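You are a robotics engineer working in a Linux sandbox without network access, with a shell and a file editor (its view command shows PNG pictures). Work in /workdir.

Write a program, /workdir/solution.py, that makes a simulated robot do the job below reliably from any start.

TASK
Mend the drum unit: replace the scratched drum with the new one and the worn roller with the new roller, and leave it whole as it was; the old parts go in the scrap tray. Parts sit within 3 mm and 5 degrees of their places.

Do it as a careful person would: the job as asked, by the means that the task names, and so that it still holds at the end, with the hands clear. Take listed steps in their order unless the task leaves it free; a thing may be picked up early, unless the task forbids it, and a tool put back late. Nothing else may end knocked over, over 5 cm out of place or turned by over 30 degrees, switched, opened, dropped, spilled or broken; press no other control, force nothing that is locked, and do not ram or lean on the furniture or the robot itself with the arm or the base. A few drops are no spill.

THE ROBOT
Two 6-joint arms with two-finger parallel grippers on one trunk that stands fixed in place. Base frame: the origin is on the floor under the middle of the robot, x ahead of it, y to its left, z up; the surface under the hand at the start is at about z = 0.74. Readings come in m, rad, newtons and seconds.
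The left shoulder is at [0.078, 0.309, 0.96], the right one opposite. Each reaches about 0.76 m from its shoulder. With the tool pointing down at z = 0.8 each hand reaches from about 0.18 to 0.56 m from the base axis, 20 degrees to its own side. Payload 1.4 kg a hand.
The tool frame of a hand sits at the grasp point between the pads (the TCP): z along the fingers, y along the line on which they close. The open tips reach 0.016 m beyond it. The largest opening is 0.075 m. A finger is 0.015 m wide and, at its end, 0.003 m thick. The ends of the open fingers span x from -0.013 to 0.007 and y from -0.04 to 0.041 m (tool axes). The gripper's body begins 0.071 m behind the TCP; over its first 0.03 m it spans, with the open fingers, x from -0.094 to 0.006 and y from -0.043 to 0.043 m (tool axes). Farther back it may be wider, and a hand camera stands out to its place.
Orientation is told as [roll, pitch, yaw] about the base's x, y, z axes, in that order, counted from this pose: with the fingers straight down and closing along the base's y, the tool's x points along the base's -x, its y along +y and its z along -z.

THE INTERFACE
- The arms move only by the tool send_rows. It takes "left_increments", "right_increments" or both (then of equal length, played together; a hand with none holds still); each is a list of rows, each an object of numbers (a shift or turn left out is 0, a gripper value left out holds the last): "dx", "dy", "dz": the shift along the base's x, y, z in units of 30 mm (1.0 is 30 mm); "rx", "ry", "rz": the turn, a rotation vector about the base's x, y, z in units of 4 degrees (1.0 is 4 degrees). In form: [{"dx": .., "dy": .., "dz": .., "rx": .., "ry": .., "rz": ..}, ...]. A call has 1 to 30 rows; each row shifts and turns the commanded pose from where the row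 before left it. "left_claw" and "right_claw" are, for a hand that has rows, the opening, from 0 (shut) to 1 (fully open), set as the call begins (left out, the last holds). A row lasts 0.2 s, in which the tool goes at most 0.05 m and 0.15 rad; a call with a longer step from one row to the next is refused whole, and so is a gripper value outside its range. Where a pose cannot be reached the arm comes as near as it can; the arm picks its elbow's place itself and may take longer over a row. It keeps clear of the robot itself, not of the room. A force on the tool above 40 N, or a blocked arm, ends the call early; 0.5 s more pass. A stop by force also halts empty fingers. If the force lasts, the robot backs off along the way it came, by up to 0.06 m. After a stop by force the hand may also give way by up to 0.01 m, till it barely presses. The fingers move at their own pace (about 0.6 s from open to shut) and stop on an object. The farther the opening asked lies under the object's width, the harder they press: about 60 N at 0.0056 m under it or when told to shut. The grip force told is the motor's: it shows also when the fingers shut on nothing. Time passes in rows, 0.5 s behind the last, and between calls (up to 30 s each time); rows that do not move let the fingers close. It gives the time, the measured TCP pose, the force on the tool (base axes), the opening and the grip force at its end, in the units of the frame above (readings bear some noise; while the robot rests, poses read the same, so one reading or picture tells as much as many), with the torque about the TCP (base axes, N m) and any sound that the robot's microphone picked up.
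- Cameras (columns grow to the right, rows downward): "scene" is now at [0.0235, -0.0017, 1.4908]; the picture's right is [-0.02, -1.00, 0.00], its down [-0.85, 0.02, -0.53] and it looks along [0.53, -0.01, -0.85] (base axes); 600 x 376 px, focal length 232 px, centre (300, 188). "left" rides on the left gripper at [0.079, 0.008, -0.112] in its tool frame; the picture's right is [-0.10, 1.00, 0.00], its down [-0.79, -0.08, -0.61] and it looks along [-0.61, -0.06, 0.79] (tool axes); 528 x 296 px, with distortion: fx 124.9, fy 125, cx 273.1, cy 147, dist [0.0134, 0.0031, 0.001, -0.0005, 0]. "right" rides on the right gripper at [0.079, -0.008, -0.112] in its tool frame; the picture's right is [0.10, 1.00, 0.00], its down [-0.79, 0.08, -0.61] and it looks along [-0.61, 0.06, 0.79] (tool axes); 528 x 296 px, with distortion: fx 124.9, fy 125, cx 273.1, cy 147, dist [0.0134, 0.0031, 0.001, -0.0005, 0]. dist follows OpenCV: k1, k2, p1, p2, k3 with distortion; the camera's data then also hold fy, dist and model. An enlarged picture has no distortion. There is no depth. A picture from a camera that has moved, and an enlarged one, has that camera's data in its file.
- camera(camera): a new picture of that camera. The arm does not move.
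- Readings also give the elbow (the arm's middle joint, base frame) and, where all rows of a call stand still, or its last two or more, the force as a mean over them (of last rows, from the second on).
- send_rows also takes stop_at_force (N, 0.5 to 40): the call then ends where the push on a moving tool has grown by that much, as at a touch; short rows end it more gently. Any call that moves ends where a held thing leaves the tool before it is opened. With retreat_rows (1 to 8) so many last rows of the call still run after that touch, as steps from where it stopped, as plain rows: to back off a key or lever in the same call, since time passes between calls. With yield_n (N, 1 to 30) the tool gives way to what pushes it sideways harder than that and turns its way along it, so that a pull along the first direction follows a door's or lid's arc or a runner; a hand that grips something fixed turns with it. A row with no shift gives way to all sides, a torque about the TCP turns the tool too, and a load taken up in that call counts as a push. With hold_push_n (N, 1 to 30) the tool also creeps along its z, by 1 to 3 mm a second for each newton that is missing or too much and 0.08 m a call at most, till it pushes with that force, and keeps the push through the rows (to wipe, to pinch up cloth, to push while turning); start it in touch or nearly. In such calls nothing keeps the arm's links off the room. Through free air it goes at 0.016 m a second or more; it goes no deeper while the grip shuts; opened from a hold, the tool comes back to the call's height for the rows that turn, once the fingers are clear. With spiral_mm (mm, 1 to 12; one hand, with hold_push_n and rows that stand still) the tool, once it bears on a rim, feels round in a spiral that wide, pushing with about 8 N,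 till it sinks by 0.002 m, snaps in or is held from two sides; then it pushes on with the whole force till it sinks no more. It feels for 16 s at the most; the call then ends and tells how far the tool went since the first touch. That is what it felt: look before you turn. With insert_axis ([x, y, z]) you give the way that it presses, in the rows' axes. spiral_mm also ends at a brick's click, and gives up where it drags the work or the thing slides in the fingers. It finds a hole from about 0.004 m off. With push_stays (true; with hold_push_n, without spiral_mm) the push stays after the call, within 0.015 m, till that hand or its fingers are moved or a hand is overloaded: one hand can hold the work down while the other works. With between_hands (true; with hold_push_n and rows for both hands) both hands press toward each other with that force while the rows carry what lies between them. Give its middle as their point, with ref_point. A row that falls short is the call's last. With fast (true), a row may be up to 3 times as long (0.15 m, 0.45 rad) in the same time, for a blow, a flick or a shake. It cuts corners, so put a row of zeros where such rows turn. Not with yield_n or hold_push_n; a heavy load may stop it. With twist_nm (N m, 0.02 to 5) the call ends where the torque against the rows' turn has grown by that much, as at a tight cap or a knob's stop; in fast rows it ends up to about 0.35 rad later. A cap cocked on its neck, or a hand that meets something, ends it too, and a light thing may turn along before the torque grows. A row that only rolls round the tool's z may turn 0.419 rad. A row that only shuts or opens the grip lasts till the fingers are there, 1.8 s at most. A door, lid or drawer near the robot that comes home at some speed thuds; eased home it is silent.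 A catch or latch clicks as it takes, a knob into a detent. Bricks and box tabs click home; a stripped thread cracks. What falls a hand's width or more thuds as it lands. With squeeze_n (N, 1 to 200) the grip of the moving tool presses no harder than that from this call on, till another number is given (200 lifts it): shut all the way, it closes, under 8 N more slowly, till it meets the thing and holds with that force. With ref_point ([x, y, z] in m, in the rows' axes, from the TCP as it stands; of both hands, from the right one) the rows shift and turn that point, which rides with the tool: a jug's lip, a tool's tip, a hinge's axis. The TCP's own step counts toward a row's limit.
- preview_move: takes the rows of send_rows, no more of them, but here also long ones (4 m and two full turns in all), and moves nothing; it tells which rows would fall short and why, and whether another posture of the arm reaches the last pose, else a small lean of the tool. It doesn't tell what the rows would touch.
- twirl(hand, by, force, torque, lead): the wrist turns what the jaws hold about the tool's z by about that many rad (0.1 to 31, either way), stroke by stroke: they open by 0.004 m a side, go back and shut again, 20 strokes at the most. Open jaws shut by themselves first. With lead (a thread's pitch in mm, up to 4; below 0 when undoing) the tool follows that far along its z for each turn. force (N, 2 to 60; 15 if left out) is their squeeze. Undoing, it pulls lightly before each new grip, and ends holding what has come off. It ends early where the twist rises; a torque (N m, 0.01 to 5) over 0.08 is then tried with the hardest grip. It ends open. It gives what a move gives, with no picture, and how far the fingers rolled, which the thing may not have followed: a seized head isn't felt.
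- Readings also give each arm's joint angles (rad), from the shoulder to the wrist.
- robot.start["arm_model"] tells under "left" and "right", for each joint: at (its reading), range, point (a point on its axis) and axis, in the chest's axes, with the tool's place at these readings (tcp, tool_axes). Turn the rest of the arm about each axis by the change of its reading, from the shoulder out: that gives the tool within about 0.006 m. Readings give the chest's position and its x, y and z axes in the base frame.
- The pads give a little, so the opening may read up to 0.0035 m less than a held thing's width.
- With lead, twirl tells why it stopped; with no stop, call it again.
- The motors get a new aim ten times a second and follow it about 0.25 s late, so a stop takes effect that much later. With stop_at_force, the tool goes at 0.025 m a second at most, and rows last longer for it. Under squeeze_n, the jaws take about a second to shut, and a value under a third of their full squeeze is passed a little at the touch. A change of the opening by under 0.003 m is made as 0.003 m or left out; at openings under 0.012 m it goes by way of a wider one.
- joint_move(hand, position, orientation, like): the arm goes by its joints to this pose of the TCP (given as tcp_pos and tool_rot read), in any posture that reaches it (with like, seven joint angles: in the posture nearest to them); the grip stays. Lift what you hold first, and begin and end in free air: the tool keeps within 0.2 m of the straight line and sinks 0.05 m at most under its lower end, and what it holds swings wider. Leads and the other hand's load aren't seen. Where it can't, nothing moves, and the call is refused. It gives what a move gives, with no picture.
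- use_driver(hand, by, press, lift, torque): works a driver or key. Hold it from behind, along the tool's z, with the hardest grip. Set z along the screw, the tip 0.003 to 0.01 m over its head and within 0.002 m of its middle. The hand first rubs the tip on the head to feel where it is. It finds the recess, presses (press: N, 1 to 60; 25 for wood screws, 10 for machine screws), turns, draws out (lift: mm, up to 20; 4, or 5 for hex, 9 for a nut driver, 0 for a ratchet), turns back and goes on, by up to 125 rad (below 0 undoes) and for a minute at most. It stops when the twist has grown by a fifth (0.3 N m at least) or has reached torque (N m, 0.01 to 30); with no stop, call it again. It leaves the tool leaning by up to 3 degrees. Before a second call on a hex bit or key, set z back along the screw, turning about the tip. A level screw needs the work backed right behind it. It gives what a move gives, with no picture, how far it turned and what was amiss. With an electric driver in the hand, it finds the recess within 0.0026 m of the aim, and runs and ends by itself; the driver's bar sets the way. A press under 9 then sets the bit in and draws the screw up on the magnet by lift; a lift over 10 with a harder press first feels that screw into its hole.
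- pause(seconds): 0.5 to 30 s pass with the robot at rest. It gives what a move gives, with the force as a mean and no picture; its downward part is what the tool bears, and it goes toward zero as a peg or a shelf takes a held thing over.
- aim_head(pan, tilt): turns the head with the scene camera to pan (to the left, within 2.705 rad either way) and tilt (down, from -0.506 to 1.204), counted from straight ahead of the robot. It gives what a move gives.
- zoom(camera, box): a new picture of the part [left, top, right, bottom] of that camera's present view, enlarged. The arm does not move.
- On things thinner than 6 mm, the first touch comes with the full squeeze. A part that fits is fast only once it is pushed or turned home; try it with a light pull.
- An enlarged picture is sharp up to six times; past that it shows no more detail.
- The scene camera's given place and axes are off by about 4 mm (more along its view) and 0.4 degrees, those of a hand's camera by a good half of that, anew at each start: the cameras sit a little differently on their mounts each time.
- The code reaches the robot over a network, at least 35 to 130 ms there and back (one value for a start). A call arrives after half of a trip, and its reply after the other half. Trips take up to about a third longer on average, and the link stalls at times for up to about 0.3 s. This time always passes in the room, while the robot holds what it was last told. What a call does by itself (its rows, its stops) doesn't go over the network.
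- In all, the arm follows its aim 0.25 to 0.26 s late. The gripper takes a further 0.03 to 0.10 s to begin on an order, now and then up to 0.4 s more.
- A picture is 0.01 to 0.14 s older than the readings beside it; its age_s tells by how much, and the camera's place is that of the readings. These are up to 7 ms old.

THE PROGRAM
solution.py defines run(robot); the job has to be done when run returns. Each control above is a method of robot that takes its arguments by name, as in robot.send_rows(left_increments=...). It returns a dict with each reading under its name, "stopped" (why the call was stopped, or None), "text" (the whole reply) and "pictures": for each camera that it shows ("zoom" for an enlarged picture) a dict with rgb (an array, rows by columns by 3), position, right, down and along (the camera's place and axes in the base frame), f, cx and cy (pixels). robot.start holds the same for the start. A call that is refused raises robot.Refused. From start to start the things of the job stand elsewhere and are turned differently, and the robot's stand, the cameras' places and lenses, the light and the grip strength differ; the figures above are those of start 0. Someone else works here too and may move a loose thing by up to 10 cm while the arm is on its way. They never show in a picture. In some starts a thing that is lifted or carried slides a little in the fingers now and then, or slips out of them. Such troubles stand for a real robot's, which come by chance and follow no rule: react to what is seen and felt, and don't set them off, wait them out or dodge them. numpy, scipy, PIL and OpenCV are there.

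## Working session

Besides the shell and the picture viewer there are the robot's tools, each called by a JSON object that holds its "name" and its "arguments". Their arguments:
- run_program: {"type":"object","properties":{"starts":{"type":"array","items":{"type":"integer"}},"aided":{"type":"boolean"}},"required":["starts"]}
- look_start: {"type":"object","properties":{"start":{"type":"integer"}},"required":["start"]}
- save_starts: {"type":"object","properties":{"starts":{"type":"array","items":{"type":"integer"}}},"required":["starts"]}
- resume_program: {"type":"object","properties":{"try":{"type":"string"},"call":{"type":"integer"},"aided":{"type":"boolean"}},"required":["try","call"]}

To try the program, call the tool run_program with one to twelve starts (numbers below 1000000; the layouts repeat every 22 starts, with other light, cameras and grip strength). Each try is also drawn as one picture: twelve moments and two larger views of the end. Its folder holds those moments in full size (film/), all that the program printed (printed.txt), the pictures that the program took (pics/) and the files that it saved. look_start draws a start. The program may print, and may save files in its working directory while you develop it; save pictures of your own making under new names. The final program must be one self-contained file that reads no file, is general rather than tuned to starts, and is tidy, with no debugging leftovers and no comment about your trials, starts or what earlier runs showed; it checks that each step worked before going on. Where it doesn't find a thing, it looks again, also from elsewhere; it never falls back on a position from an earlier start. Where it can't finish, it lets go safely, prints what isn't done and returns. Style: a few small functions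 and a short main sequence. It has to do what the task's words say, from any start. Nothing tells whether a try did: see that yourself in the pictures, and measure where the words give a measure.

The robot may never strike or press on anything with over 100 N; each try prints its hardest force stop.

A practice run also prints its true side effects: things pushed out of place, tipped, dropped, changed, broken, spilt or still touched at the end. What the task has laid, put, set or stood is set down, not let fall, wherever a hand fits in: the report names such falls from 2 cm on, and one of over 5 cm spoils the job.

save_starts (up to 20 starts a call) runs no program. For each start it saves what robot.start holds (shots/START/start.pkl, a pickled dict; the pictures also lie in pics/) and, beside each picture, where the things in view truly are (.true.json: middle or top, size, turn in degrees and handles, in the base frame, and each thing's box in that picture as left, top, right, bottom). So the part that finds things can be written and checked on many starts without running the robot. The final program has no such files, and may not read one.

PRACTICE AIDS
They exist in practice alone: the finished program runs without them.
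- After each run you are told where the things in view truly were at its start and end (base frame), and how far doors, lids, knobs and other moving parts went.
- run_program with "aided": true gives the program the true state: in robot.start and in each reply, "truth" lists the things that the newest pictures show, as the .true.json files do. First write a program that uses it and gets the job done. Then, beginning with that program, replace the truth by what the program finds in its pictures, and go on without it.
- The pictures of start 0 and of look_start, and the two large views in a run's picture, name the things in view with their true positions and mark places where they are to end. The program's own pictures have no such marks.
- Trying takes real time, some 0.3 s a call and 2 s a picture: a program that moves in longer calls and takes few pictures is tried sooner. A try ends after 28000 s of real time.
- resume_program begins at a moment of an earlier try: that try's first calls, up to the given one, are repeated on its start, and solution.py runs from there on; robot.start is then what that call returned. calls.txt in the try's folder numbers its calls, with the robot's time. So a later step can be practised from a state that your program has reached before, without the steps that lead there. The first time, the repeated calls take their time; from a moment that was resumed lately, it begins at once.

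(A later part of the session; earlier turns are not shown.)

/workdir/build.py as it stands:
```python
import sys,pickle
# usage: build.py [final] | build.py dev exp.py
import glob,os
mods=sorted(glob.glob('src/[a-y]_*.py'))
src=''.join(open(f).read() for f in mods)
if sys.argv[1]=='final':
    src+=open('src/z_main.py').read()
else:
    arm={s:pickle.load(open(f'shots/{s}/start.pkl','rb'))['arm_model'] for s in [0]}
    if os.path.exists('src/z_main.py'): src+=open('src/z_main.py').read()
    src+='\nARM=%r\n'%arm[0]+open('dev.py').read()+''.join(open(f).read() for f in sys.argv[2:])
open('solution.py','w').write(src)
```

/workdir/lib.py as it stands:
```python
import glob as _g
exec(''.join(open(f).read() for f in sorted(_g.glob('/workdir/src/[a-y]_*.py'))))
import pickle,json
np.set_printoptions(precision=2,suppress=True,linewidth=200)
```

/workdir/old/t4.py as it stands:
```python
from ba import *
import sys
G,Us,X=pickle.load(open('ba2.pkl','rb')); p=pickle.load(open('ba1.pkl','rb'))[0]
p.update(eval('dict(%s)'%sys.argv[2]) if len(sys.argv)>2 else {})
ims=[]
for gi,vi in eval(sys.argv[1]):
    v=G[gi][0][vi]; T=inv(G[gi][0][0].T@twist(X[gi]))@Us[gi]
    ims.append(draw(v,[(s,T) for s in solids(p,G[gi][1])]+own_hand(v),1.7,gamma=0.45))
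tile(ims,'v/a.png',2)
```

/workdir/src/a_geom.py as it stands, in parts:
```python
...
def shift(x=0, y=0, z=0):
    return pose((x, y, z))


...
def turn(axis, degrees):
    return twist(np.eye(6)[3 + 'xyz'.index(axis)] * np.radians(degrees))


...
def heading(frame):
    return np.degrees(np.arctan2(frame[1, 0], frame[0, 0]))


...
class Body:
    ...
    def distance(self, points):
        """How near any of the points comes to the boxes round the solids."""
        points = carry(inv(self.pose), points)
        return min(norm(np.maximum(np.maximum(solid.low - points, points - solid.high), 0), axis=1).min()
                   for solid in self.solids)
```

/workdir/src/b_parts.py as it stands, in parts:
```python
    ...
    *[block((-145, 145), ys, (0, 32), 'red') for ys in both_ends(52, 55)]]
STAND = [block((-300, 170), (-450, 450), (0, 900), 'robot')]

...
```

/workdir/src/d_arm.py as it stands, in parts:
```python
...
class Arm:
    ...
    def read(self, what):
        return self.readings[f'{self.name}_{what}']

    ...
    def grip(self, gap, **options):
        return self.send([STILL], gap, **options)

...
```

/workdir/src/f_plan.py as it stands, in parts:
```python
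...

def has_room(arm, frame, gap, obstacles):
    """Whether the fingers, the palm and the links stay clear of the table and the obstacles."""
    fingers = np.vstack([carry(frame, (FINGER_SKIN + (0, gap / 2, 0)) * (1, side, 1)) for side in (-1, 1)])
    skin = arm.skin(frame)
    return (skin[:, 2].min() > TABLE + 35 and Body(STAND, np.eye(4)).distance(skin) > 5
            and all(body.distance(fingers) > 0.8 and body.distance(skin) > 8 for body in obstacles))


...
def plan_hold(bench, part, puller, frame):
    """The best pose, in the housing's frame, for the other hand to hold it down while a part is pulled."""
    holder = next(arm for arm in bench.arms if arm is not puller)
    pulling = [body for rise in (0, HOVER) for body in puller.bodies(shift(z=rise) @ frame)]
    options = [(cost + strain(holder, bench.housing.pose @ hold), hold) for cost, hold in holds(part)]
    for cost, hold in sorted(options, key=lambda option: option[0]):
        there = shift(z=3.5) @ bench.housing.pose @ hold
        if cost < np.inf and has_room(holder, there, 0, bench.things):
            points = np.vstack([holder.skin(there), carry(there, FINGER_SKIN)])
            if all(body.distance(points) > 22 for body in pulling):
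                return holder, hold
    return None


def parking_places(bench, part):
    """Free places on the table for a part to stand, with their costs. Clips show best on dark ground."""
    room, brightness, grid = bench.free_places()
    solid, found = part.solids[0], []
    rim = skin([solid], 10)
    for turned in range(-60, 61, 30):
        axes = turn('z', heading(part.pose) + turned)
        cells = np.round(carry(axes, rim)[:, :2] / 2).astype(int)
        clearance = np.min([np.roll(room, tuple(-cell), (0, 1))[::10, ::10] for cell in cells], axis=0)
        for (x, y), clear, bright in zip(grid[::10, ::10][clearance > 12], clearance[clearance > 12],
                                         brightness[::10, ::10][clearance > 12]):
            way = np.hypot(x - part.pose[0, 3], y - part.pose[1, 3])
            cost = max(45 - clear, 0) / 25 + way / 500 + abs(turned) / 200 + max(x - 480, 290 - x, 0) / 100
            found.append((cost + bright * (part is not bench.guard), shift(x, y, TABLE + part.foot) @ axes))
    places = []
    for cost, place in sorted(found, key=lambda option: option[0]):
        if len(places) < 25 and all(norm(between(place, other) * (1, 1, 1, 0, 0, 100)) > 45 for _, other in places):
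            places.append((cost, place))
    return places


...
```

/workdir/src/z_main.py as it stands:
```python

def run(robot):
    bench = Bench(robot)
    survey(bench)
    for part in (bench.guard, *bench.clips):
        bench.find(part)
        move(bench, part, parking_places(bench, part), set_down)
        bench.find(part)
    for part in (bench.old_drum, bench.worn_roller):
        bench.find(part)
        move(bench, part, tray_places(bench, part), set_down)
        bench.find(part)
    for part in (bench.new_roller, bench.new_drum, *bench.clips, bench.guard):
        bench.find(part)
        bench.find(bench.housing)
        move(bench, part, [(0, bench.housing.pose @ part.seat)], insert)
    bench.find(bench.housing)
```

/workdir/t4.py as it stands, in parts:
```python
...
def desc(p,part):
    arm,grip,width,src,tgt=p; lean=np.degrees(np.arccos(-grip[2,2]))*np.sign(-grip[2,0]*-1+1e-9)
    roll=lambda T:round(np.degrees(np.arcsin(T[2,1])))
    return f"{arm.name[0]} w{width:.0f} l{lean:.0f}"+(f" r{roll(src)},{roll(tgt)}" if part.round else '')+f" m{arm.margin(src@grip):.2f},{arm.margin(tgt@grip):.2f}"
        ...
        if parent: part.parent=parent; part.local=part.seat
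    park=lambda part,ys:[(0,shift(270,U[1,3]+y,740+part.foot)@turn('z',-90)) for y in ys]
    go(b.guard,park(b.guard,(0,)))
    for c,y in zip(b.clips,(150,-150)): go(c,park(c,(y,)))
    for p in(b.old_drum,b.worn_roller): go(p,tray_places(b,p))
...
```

```bash
cd /workdir && python3 - <<'E'
s=open('src/f_plan.py').read()
s=s.replace("def has_room(arm, frame, gap, obstacles):","def has_room(arm, frame, gap, obstacles, play=0.8):").replace("body.distance(fingers) > 0.8","body.distance(fingers) > play")
s=s.replace("there = shift(z=3.5) @ bench.housing.pose @ hold","there = shift(z=5) @ bench.housing.pose @ hold").replace("has_room(holder, there, 0, bench.things)","has_room(holder, there, 0, bench.things, play=3.5)")
s=s.replace("range(-60, 61, 30)","range(-120, 121, 30)").replace("len(places) < 25","len(places) < 40")
open('src/f_plan.py','w').write(s)
s=open('src/b_parts.py').read(); s=s.replace("(0, 900), 'robot'","(0, 865), 'robot'"); open('src/b_parts.py','w').write(s)
s=open('t4.py').read()
s=s.replace("[(0,shift(270,U[1,3]+y,740+part.foot)@turn('z',-90)) for y in ys]","[(abs(t)/200,shift(300,U[1,3]+y,740+part.foot)@turn('z',heading(U)+t)) for y in ys for t in range(-90,91,30)]").replace("(150,-150)","(170,-170)").replace("np.sign(-grip[2,0]*-1+1e-9)","np.sign(-grip[2,0]+1e-9)")
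open('t4.py','w').write(s)
E
python3 t4.py 4 10 12 14 16 21 | tr '|' '\n' | grep -c . ; python3 t4.py 4 10 12 14 16 21 | sed 's/| scratc.*new dr/../'; python3 build.py dev
```

```text
60
4 3 guard r w58 l30 m0.49,1.02 k1 H[-114.   22.] t12 m0.96 | clip l w24 l10 m0.86,0.62 k0 H[25. 26.] t36 m0.70 | clip r w14 l30 m0.66,0.50 k0 H[-22.  22.] t12 m0.73 .. l w24 l15 r0,0 m0.44,0.86 | clip l w24 l10 m0.62,0.86 | clip r w14 l30 m0.50,0.66 | guard r w58 l30 m1.02,0.49
10 3 guard r w58 l30 m0.69,0.99 k0 H[-114.   22.] t12 m0.86 | clip l w24 l10 m0.92,0.63 k0 H[25. 26.] t36 m0.84 | clip r w14 l30 m0.54,0.44 k0 H[-25.  18.] t0 m0.38 .. l w24 l10 r0,0 m0.78,0.77 | clip l w24 l10 m0.63,0.92 | clip r w14 l30 m0.44,0.54 | guard r w58 l30 m0.99,0.69
12 3 guard r w58 l20 m0.69,1.00 k0 H[-114.   35.] t12 m0.43 | clip l w24 l10 m0.86,0.73 k0 H[55. 27.] t24 m0.49 | clip r w14 l30 m0.52,0.40 k0 H[-25.  22.] t0 m0.41 .. l w24 l10 r0,0 m0.86,0.57 | clip l w24 l10 m0.73,0.86 | clip r w14 l30 m0.40,0.52 | guard r w58 l20 m1.00,0.69
14 4 guard r w58 l10 m0.57,0.86 k0 H[-115.   26.] t36 m0.45 | clip l w14 l20 m0.63,0.71 k2 H[25. 22.] t0 m0.52 | clip r w24 l10 m0.90,0.59 k0 H[-48.  22.] t24 m0.56 .. l w24 l10 r0,10 m0.87,0.54 | clip l w14 l20 m0.71,0.63 | clip r w24 l10 m0.59,0.90 | guard r w58 l10 m0.86,0.57
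16 3 guard l w58 l20 m0.52,0.40 k0 H[117.  36.] t36 m0.37 | clip l w24 l10 m0.75,0.59 k0 H[25. 23.] t36 m0.49 | clip r w14 l25 m0.65,0.61 k0 H[-22.  17.] t12 m0.65 .. l w24 l15 r10,0 m0.53,0.78 | clip l w24 l10 m0.59,0.75 | clip r w14 l25 m0.61,0.65 | guard l w58 l20 m0.40,0.52
21 3 guard r w58 l25 m0.51,0.98 k0 H[-114.   22.] t12 m0.85 | clip l w24 l10 m0.81,0.68 k0 H[48. 22.] t24 m0.58 | clip r w14 l20 m0.66,0.57 k0 H[-25.  27.] t12 m0.56 .. l w24 l10 r0,0 m0.89,0.56 | clip l w24 l10 m0.68,0.81 | clip r w14 l20 m0.57,0.66 | guard r w58 l25 m0.98,0.51
```

{"name": "run_program", "arguments": {"starts": [0]}}

```text
start 0: the program ran to its end; ended at 8 s after 8 calls; force stops 0; side effects: none; picture: runs/013_start0/film.png
truly, at the start (base frame, m): drum housing middle [0.441, -0.073, 0.77], turned -88.0 degrees; new roller middle [0.486, 0.13, 0.758], turned 15.0 degrees; new drum middle [0.474, 0.173, 0.764], turned 15.0 degrees; drum guard middle [0.436, -0.073, 0.796], turned -88.0 degrees; bearing clip middle [0.418, 0.055, 0.802], turned -88.0 degrees; bearing clip middle [0.425, -0.201, 0.802], turned -88.0 degrees; scratched drum middle [0.422, -0.073, 0.784], turned -88.0 degrees; scrap top [0.555, -0.313, 0.744], turned -90.0 degrees; memory card middle [0.435, 0.312, 0.761], turned -90.0 degrees; memory card middle [0.47, 0.312, 0.761], turned -90.0 degrees; push pin middle [0.512, 0.369, 0.766], turned 90.0 degrees; push pin middle [0.512, 0.331, 0.766], turned 90.0 degrees; push pin middle [0.512, 0.293, 0.766], turned 90.0 degrees; main board middle [0.52, 0.54, 0.759], turned -90.0 degrees; scrap tray middle [0.555, -0.313, 0.756], turned -90.0 degrees; push pin middle [0.512, 0.255, 0.766], turned 90.0 degrees
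truly, at the end (base frame, m): drum housing middle [0.441, -0.073, 0.77], turned -88.0 degrees; new roller middle [0.486, 0.13, 0.758], turned 15.0 degrees; new drum middle [0.474, 0.173, 0.764], turned 15.0 degrees; drum guard middle [0.436, -0.073, 0.796], turned -88.0 degrees; bearing clip middle [0.418, 0.055, 0.802], turned -88.0 degrees; bearing clip middle [0.425, -0.201, 0.802], turned -88.0 degrees; scratched drum middle [0.422, -0.073, 0.784], turned -88.0 degrees; scrap top [0.555, -0.313, 0.744], turned -90.0 degrees; memory card middle [0.435, 0.312, 0.761], turned -90.0 degrees; memory card middle [0.47, 0.312, 0.761], turned -90.0 degrees; push pin middle [0.512, 0.369, 0.766], turned 90.0 degrees; push pin middle [0.512, 0.331, 0.766], turned 90.0 degrees; push pin middle [0.512, 0.293, 0.766], turned 90.0 degrees; memory carton middle [0.275, 0.14, 0.748], turned -98.0 degrees; push pin middle [0.512, 0.255, 0.766], turned 90.0 degrees; main board middle [0.52, 0.54, 0.759], turned -90.0 degrees
Traceback (most recent call last):
  File "solution.py", line 1090, in run
    try: _run(Spy(robot))
         ~~~~^^^^^^^^^^^^
  File "solution.py", line 1005, in run
    survey(bench)
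    ~~~~~~^^^^^^^
  File "solution.py", line 992, in survey
    raise Trouble('the drum unit is not to be seen')
<run_path>.Trouble: the drum unit is not to be seen
```

```bash
cd /workdir && grep -v '^    #' $(ls -d runs/* | tail -1)/log.txt | cut -c1-230 | head -90
```

```text
      guess housing [413.7  -7.9 740.  117.2] [0.14, 0.04]
      guess housing [422.   -4.4 740.  -62.5] [0.12, 0.07]
      guess housing [420.8 -71.6 740.  100.9] [0.36, 0.21]
      guess housing [430.6 -70.6 740.  -78.6] [0.27, 0.22]
      guess housing [ 423.8 -178.9  740.    71.9] [0.17, 0.05]
      guess housing [ 433.2 -181.8  740.  -106.5] [0.21, 0.05]
      guess housing [ 472.5 -294.3  740.   156. ] [0.08, 0.07]
      guess housing [ 477.6 -286.1  740.   -24.7] [0.07, 0.06]
  f009 #6 housing:0.25 guard:0.06 clip:0.09 clip:0.47 scratched drum:0.18 worn roller:0.19 | housing [ 0.2 -0.2  0.  -0.  -0.  -0.4] cam [-0.   0.  -1.2  0.   0.  -0. ] | at [421.  -71.4 740.   -0.   -0.  100.5]
  f010 #7 housing:0.25 guard:0.09 clip:0.22 clip:0.23 scratched drum:0.16 worn roller:0.00 | housing [-2.7 -0.4 -0.  -0.  -0.  -2.3] cam [-0.   0.   6.4 -0.1 -0.1  0. ] | at [429.6 -68.  740.   -0.   -0.  -80.9]
  f011 #8 housing:0.12 guard:0.02 clip:0.07 clip:0.07 scratched drum:0.08 worn roller:0.00 | housing [-1.  -0.  -0.   0.   0.   0.5] cam [ 0.  -0.   0.2 -0.   0.   0. ] | at [ 433.5 -180.9  740.     0.     0.  -106. ]
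Traceback (most recent call last):
  File "solution.py", line 1090, in run
    try: _run(Spy(robot))
         ~~~~^^^^^^^^^^^^
  File "solution.py", line 1005, in run
    survey(bench)
    ~~~~~~^^^^^^^
  File "solution.py", line 992, in survey
    raise Trouble('the drum unit is not to be seen')
<run_path>.Trouble: the drum unit is not to be seen
```

```bash
cd /workdir && wc -l src/*.py dev.py build.py && cat src/a_geom.py src/b_parts.py
```

```text
  120 src/a_geom.py
   66 src/b_parts.py
  194 src/c_vision.py
  162 src/d_arm.py
  160 src/e_bench.py
  127 src/f_plan.py
  172 src/g_job.py
   17 src/z_main.py
   72 dev.py
   12 build.py
 1102 total
"""Mend the drum unit: the new roller and drum go in, the old ones into the scrap tray.

Lengths are in mm and poses are 4 x 4 matrices. In the frame of the housing x runs along
the rods, y towards the hopper and z up.
"""
import itertools

import cv2
import numpy as np
from numpy.linalg import inv, norm
from scipy.spatial import ConvexHull
from scipy.spatial.transform import Rotation

TABLE = 740.0
DOWN = np.diag([-1.0, 1.0, -1.0, 1.0])


# ---------------------------------------------------------------- poses and shapes

def pose(position=(0, 0, 0), axes=np.eye(3)):
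    matrix = np.eye(4)
    matrix[:3, :3], matrix[:3, 3] = axes, position
    return matrix


def shift(x=0, y=0, z=0):
    return pose((x, y, z))


def twist(step):
    """The pose of a shift and a rotation vector."""
    return pose(step[:3], cv2.Rodrigues(np.array(step[3:], float))[0])


def turn(axis, degrees):
    return twist(np.eye(6)[3 + 'xyz'.index(axis)] * np.radians(degrees))


def between(start, end):
    """The shift and rotation vector, in base axes, that lead from one pose to another."""
    spin = Rotation.from_matrix(end[:3, :3] @ start[:3, :3].T).as_rotvec()
    return np.r_[end[:3, 3] - start[:3, 3], spin]


def moved(start, step):
    return pose(start[:3, 3] + step[:3], twist(step)[:3, :3] @ start[:3, :3])


def carry(frame, points):
    return np.asarray(points) @ frame[:3, :3].T + frame[:3, 3]


def heading(frame):
    return np.degrees(np.arctan2(frame[1, 0], frame[0, 0]))


def level(frame, height):
    """The same place and heading, lying flat at the given height."""
    return shift(*frame[:2, 3], height) @ turn('z', heading(frame))


class Solid:
    """A convex piece of one colour."""

    def __init__(self, corners, colour):
        self.corners, self.colour = np.array(corners, float), colour
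        hull = ConvexHull(self.corners)
        self.planes = np.unique(hull.equations.round(6), axis=0)
        edges = np.array([(face[k - 1], face[k - 2], i, j)
                          for i, face in enumerate(hull.simplices)
                          for k, j in enumerate(hull.neighbors[i])
                          if j > i and hull.equations[i, :3] @ hull.equations[j, :3] < 0.99999])
        self.ends, self.sides = self.corners[edges[:, :2]], hull.equations[edges[:, 2:]]
        self.low, self.high = self.corners.min(0), self.corners.max(0)


def block(xs, ys, zs, colour, rounding=0):
    corners = np.array(list(itertools.product(xs, ys, zs)), float)
    ways = np.array(list(itertools.product((0, 1), repeat=3))[1:])
    insets = rounding * (ways / norm(ways, axis=1)[:, None] - 1)
    corners = corners[:, None] + np.sign(corners - corners.mean(0))[:, None] * insets
    return Solid(np.unique(corners.reshape(-1, 3), axis=0), colour)


def rod(xs, radius, colour):
    angles = np.linspace(0, 2 * np.pi, 32 if radius > 5 else 16, endpoint=False)
    return Solid([(x, radius * np.cos(a), radius * np.sin(a)) for x in xs for a in angles], colour)


def both_ends(near, far):
    return (-far, -near), (near, far)


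class Body:
    """Solids at a pose, which is given relative to the body that they ride on, if any."""

    def __init__(self, solids, local, parent=None):
        self.solids, self.local, self.parent = solids, local, parent
        self.match = 0

    @property
    def pose(self):
        return self.local if self.parent is None else self.parent.pose @ self.local

    @property
    def corners(self):
        return carry(self.pose, np.vstack([solid.corners for solid in self.solids]))

    def rides(self, other):
        return self is other or (self.parent is not None and self.parent.rides(other))

    def attach(self, parent):
        self.local, self.parent = self.pose if parent is None else inv(parent.pose) @ self.pose, parent

    def distance(self, points):
        """How near any of the points comes to the boxes round the solids."""
        points = carry(inv(self.pose), points)
        return min(norm(np.maximum(np.maximum(solid.low - points, points - solid.high), 0), axis=1).min()
                   for solid in self.solids)


# ---------------------------------------------------------------- the things

HOUSING = [
    block((-139, 139), (-38.5, 39), (0, 8.2), 'black', 1.5),
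    block((-125, 125), (9.2, 39), (5, 34.5), 'black', 3),
    block((-30, 30), (18.2, 34.3), (34.4, 34.6), 'white'),
    block((-105, 105), (7.7, 10.2), (27.7, 30.8), 'amber'),
    *[block(xs, (-33, -5), (7, 60), 'black') for xs in both_ends(135, 139)],
    *[block(xs, ys, (7, 60), 'black') for xs in both_ends(119.5, 135) for ys in ((-33, -23.5), (-14.5, -5))],
    *[block(xs, (16.3, 29.5), (34, 45), 'black') for xs in both_ends(66.5, 93.5)]]
GUARD = [
    block((-108, 108), (-47.3, 15.4), (-9, -6.7), 'orange'),
    block((-108, 108), (-47.3, -45), (-33.7, -8), 'orange'),
    block((-108, 108), (7.8, 15.4), (-23.4, -8), 'orange'),
    block((-29, 29), (-7, 7), (-9, 7), 'orange', 2),
    block((-45, 45), (-40.3, -20.2), (-6.8, -6.6), 'white'),
    *[block(xs, (9, 14), (-33.7, -23), 'orange') for xs in both_ends(70.5, 89.5)]]
CLIP = [
    block((-7.1, 7.1), (-12.1, 12.1), (-7.4, 7.4), 'ivory', 2),
    block((-5.5, 5.5), (-3.8, 3.8), (-17.6, -7), 'ivory')]
DRUM = [
    rod((-110, 110), 12, 'teal'),
    *[rod(xs, 11.9, 'ivory') for xs in both_ends(110, 118)],
    *[rod(xs, 3.4, 'steel') for xs in both_ends(118, 133.5)]]
PINS = [rod(xs, 2.2, 'steel') for xs in both_ends(113, 133.5)]
NEW_ROLLER = [rod((-113, 113), 6, 'rubber'), *PINS]
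WORN_ROLLER = [rod((-113, 113), 6, 'grey'), *PINS]
TRAY = [
    block((-148, 148), (-53, 53), (0, 4), 'red'),
    *[block(xs, (-50, 50), (0, 32), 'red') for xs in both_ends(147, 150)],
    *[block((-145, 145), ys, (0, 32), 'red') for ys in both_ends(52, 55)]]
STAND = [block((-300, 170), (-450, 450), (0, 865), 'robot')]


class Part(Body):
    """A part of the unit.

    seat is its place in the housing, entry how far it travels into that place, and snaps
    whether it is held there by a push fit. It is gripped across widths (along its y, and its x if
    there are two) with the fingertips depth below its origin.
    """

    def __init__(self, name, solids, seat, entry, widths, depth, snaps=False):
        super().__init__(solids, seat)
        self.name, self.seat, self.entry = name, seat, entry
        self.widths, self.depth, self.snaps = widths, depth, snaps
        self.round = len(widths) == 1
        self.foot = -min(solid.low[2] for solid in solids)


def guard_part():
    return Part('guard', GUARD, shift(0, 11.5, 69), 10, (14, 58), 5.2, snaps=True)


def clip_part(end):
    return Part('clip', CLIP, shift(128 * end, -19, 67.1), 10.5, (24.2, 14.2), 5.5, snaps=True)


def drum_part(name):
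    return Part(name, DRUM, shift(0, -19, 44), 28, (24,), 9)


def roller_part(name, solids):
    return Part(name, solids, shift(0, -19, 26), 36.5, (12,), 5)
```

```bash
cd /workdir && cat src/c_vision.py
```

```text
# ---------------------------------------------------------------- fitting shapes to pictures

COLOURS = {'ground': (112, 114, 104), 'black': (38, 36, 38), 'rubber': (25, 24, 25), 'grey': (115, 112, 100),
           'white': (205, 198, 182), 'ivory': (190, 182, 165), 'steel': (140, 128, 120), 'amber': (110, 85, 35),
           'orange': (205, 105, 35), 'teal': (25, 125, 100), 'red': (115, 35, 32)}
HUES = {'orange': (1, -0.3, -0.7), 'red': (1, -0.6, -0.6), 'teal': (-1, 0.65, 0.35)}
PALE = {'ground', 'grey', 'ivory', 'steel'}
COARSE, FINE = (22, 15, 10, 7, 5, 3, 2, 1.5), (6, 4, 3, 2, 1.5, 1)


class View:
    """An undistorted picture and the body of the camera that took it."""

    def __init__(self, picture, camera):
        self.rgb, self.focal, self.camera = picture['rgb'], picture['f'], camera
        self.centre = np.array([picture['cx'], picture['cy']]) - 0.5
        self.size = np.array(self.rgb.shape[1::-1])
        self.image = cv2.GaussianBlur(self.rgb.astype(np.float32), (0, 0), 0.8)

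    def pixels(self, points):
        """Where points, given in the camera's frame, show."""
        return points[..., :2] / np.maximum(points[..., 2:], 0.1) * self.focal + self.centre

    def rays(self, pixels):
        return np.c_[(pixels - self.centre) / self.focal, np.ones(len(pixels))]

    def sample(self, pixels):
        pixels = pixels.astype(np.float32)
        return cv2.remap(self.image, pixels[..., 0], pixels[..., 1], cv2.INTER_LINEAR,
                         borderMode=cv2.BORDER_REPLICATE)

    def pieces(self, bodies):
        """The solids of the bodies, each with its pose in the camera's frame."""
        frames = [inv(self.camera.pose) @ body.pose for body in bodies]
        return [(solid, frame) for body, frame in zip(bodies, frames) for solid in body.solids]


def first_met(pieces, rays):
    """For each ray of a camera, the number of the nearest piece on it, or -1. The robot counts a little larger."""
    nearest, which = np.full(len(rays), np.inf), np.full(len(rays), -1)
    for number, (solid, frame) in enumerate(pieces):
        normals = solid.planes[:, :3] @ frame[:3, :3].T
        slopes = rays @ normals.T + 1e-12
        depths = (normals @ frame[:3, 3] - solid.planes[:, 3] + 2 * (solid.colour == 'robot')) / slopes
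        entry = np.where(slopes < 0, depths, 0).max(1)
        met = (entry > 0) & (entry < np.where(slopes > 0, depths, np.inf).min(1)) & (entry < nearest)
        nearest[met], which[met] = entry[met], number
    return which


def silhouette(view, solid, frame):
    """Points along a solid's outline in the camera's frame, and their outward normals in the picture."""
    facing = solid.sides @ inv(frame)[:, 3]
    starts, ends = carry(frame, solid.ends[facing[:, 0] * facing[:, 1] < 0]).transpose(1, 0, 2)
    lengths = norm(ends - starts, axis=1) * view.focal / np.maximum(np.minimum(starts, ends)[:, 2], 50)
    counts = np.minimum(lengths / 4 + 0.6, 120).astype(int)
    edge = np.repeat(np.arange(len(counts)), counts)
    along = (np.arange(len(edge)) - (np.cumsum(counts) - counts)[edge] + 0.5) / counts[edge]
    points = starts[edge] + (ends - starts)[edge] * along[:, None]
    normals = np.cross(starts, ends)[edge]
    normals = -np.sign(normals @ carry(frame, solid.corners.mean(0)))[:, None] * normals[:, :2]
    pixels = view.pixels(points)
    inside = (points[:, 2] > 20) & (pixels > 4).all(1) & (pixels < view.size - 5).all(1)
    return points[inside], (normals / norm(normals, axis=1)[:, None])[inside]


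def contrast(inner, outer):
    """The direction in colour along which one side of an edge stands out, and whether it may also go the other way."""
    step = np.subtract(COLOURS[inner], COLOURS[outer])
    for name, hue in HUES.items():
        if name in (inner, outer) and {inner, outer} != {'teal', 'black'}:
            step = np.multiply(hue, 1 if name == inner else -1)
            break
    either = {inner, outer} <= PALE or {inner, outer} == {'black', 'rubber'}
    return np.r_[np.ones(3) / 3 ** 0.5 if either else step / norm(step), either]


def outline(view, subjects, others):
    """The edges of the subjects that a view should show: their points, normals, contrasts and owners."""
    found = [silhouette(view, *piece) for piece in view.pieces(subjects)]
    piece = np.repeat(np.arange(len(found)), [len(points) for points, _ in found])
    points, normals = (np.vstack(part) for part in zip(*found))
    pieces = view.pieces([*subjects, *others])
    colours = np.array([solid.colour for solid, _ in pieces] + ['ground'])
    owners = np.array([number for number, body in enumerate(subjects) for _ in body.solids])
    pixels = np.vstack([view.pixels(points) + side * normals for side in (-2, 2)])
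    inner, outer = first_met(pieces, view.rays(pixels)).reshape(2, -1)
    shown = (inner == piece) & (colours[outer] != 'robot') & (colours[outer] != colours[piece])
    pairs = list(zip(colours[piece[shown]], colours[outer[shown]]))
    table = {pair: contrast(*pair) for pair in set(pairs)}
    return points[shown], normals[shown], np.array([table[pair] for pair in pairs]), owners[piece[shown]]


def find_edges(view, pixels, normals, contrasts, reach):
    """How far along each normal the picture's edge lies, and how strong it is."""
    offsets = np.arange(-reach - 1, reach + 1.01, 0.5)
    line = pixels[:, None] + offsets[None, :, None] * normals[:, None]
    across = (normals[:, ::-1] * [1, -1])[:, None]
    profile = sum(view.sample(line + side * across) for side in (-1.5, 0, 1.5)) / 3
    slope = np.einsum('nsc,nc->ns', profile[:, :-2] - profile[:, 2:], contrasts[:, :3])
    slope = np.where(contrasts[:, 3:], abs(slope), slope)
    peaks = (slope[:, 1:-1] >= slope[:, :-2]) & (slope[:, 1:-1] > slope[:, 2:])
    scores = peaks * slope[:, 1:-1] * np.exp(-0.5 * (offsets[2:-2] / (0.8 * reach)) ** 2)
    best = scores.argmax(1)
    before, peak, after = (slope[np.arange(len(best)), best + k] for k in range(3))
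    offset = offsets[best + 2] + 0.25 * (before - after) / np.minimum(before - 2 * peak + after, -1e-6)
    seen = scores.max(1) > 0
    return offset * seen, peak * seen


def pixel_slopes(view, points, normals, body):
    """How far edge points move along their normals as they follow a body's shifts and turns."""
    frame = inv(view.camera.pose) @ body.pose
    gradient = np.c_[normals, -(normals * points[:, :2]).sum(1) / points[:, 2]] * view.focal / points[:, 2:]
    gradient = gradient @ frame[:3, :3]
    return np.c_[gradient, np.cross(carry(inv(frame), points), gradient)]


def fit(views, subjects, others, doubts, reaches):
    """Move the bodies in doubt till the subjects' outlines lie on the edges in the views.

    doubts gives for each such body how far it may be off along (mm) and about (degrees) its own axes.
    Each round looks for edges within the next of the reaches (mm). The other bodies only hide things.
    Each subject's match becomes the share of its outline that was found.
    """
    spread = (np.array(list(doubts.values())) * np.r_[1, 1, 1, np.radians([1, 1, 1])]).ravel() + 1e-6
    change = np.zeros(len(spread))
    for reach in reaches:
        matrix, vector, tally = np.diag(spread ** -2), -change / spread ** 2, np.zeros((len(subjects), 2))
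        for view in views:
            points, normals, contrasts, owners = outline(view, subjects, others)
            scale = view.focal / np.median(points[:, 2]) if len(points) else np.inf
            if reach * scale > 45:
                continue
            window = max(round(reach * scale), 3)
            offset, strength = find_edges(view, view.pixels(points), normals, contrasts, window)
            weight = (strength > 3) / (1 + (offset / (0.3 * window)) ** 2) ** 2 / (0.5 * window) ** 2
            slopes = np.hstack([pixel_slopes(view, points, normals, body) * np.array(
                [subject.rides(body) - view.camera.rides(body) for subject in subjects])[owners, None]
                for body in doubts])
            matrix += slopes.T @ (slopes * weight[:, None])
            vector += slopes.T @ (offset * weight)
            found = (strength > 3) & (abs(offset) < max(1.2, 0.5 * scale))
            np.add.at(tally, owners, np.c_[found, np.ones(len(found))])
        step = np.linalg.solve(matrix, vector)
        change += step
        for body, part in zip(doubts, step.reshape(-1, 6)):
            body.local = body.local @ twist(part)
    for subject, (found, sought) in zip(subjects, tally):
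        subject.match = found / (sought + 8)


# ---------------------------------------------------------------- searching pictures

def top_view(view, centre, extent, height, cell=2.0):
    """The view laid flat on a level plane; gives its colours and the (x, y) of each cell."""
    xs, ys = (np.arange(-size, size, cell) + middle for middle, size in zip(centre, extent))
    grid = np.stack(np.meshgrid(xs, ys, [height], indexing='ij'), -1)[:, :, 0]
    pixels = view.pixels(carry(inv(view.camera.pose), grid))
    return view.sample(pixels), grid[..., :2]


def likeness(image, colour):
    """How strongly each pixel leans towards a colour."""
    total = image.sum(-1) + 30
    if colour in HUES:
        return (image @ np.array(HUES[colour], np.float32)) / total
    return np.log(total) * (1 if colour in PALE else -1)


def bars(scores, grid, length, width, count):
    """The best places (x, y, heading) for a bar that stands out from its surroundings in a map of scores."""
    cell, side = grid[1, 0, 0] - grid[0, 0, 0], int(np.hypot(*scores.shape))
    long, wide, found = round(length / cell), round(width / cell), []
    for angle in np.arange(0, 180, max(3, 400 / length)):
        warp = cv2.getRotationMatrix2D((scores.shape[1] / 2, scores.shape[0] / 2), -angle, 1)
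        warp[:, 2] += (side - np.array(scores.shape[::-1])) / 2
        turned = cv2.warpAffine(scores, warp, (side, side), borderMode=cv2.BORDER_REPLICATE)
        along, across = cv2.blur(turned, (3, long)), cv2.blur(turned, (wide, 3))
        flanks = np.maximum(*(np.roll(along, way * (wide // 2 + 3), 1) for way in (-1, 1)))
        ends = sum(np.roll(across, way * (long // 2 + 3), 0) for way in (-1, 1)) / 2
        response = cv2.blur(turned, (wide, long)) - 0.85 * flanks - 0.15 * ends
        rows, columns = np.nonzero(response == cv2.dilate(response, np.ones((long | 1, 2 * wide + 1))))
        cells = np.c_[columns, rows, np.ones(len(rows))] @ cv2.invertAffineTransform(warp).T
        found += [(response[row, column], *(grid[0, 0] + spot[::-1] * cell), angle)
                  for row, column, spot in zip(rows, columns, cells)
                  if (spot > 0).all() and (spot < scores.shape[::-1]).all()]
    best = []
    for _, x, y, angle in sorted(found, reverse=True):
        if len(best) < count and all(np.hypot(x - other[0], y - other[1]) > max(width, length / 6) for other in best):
            best.append((x, y, angle))
    return best
```

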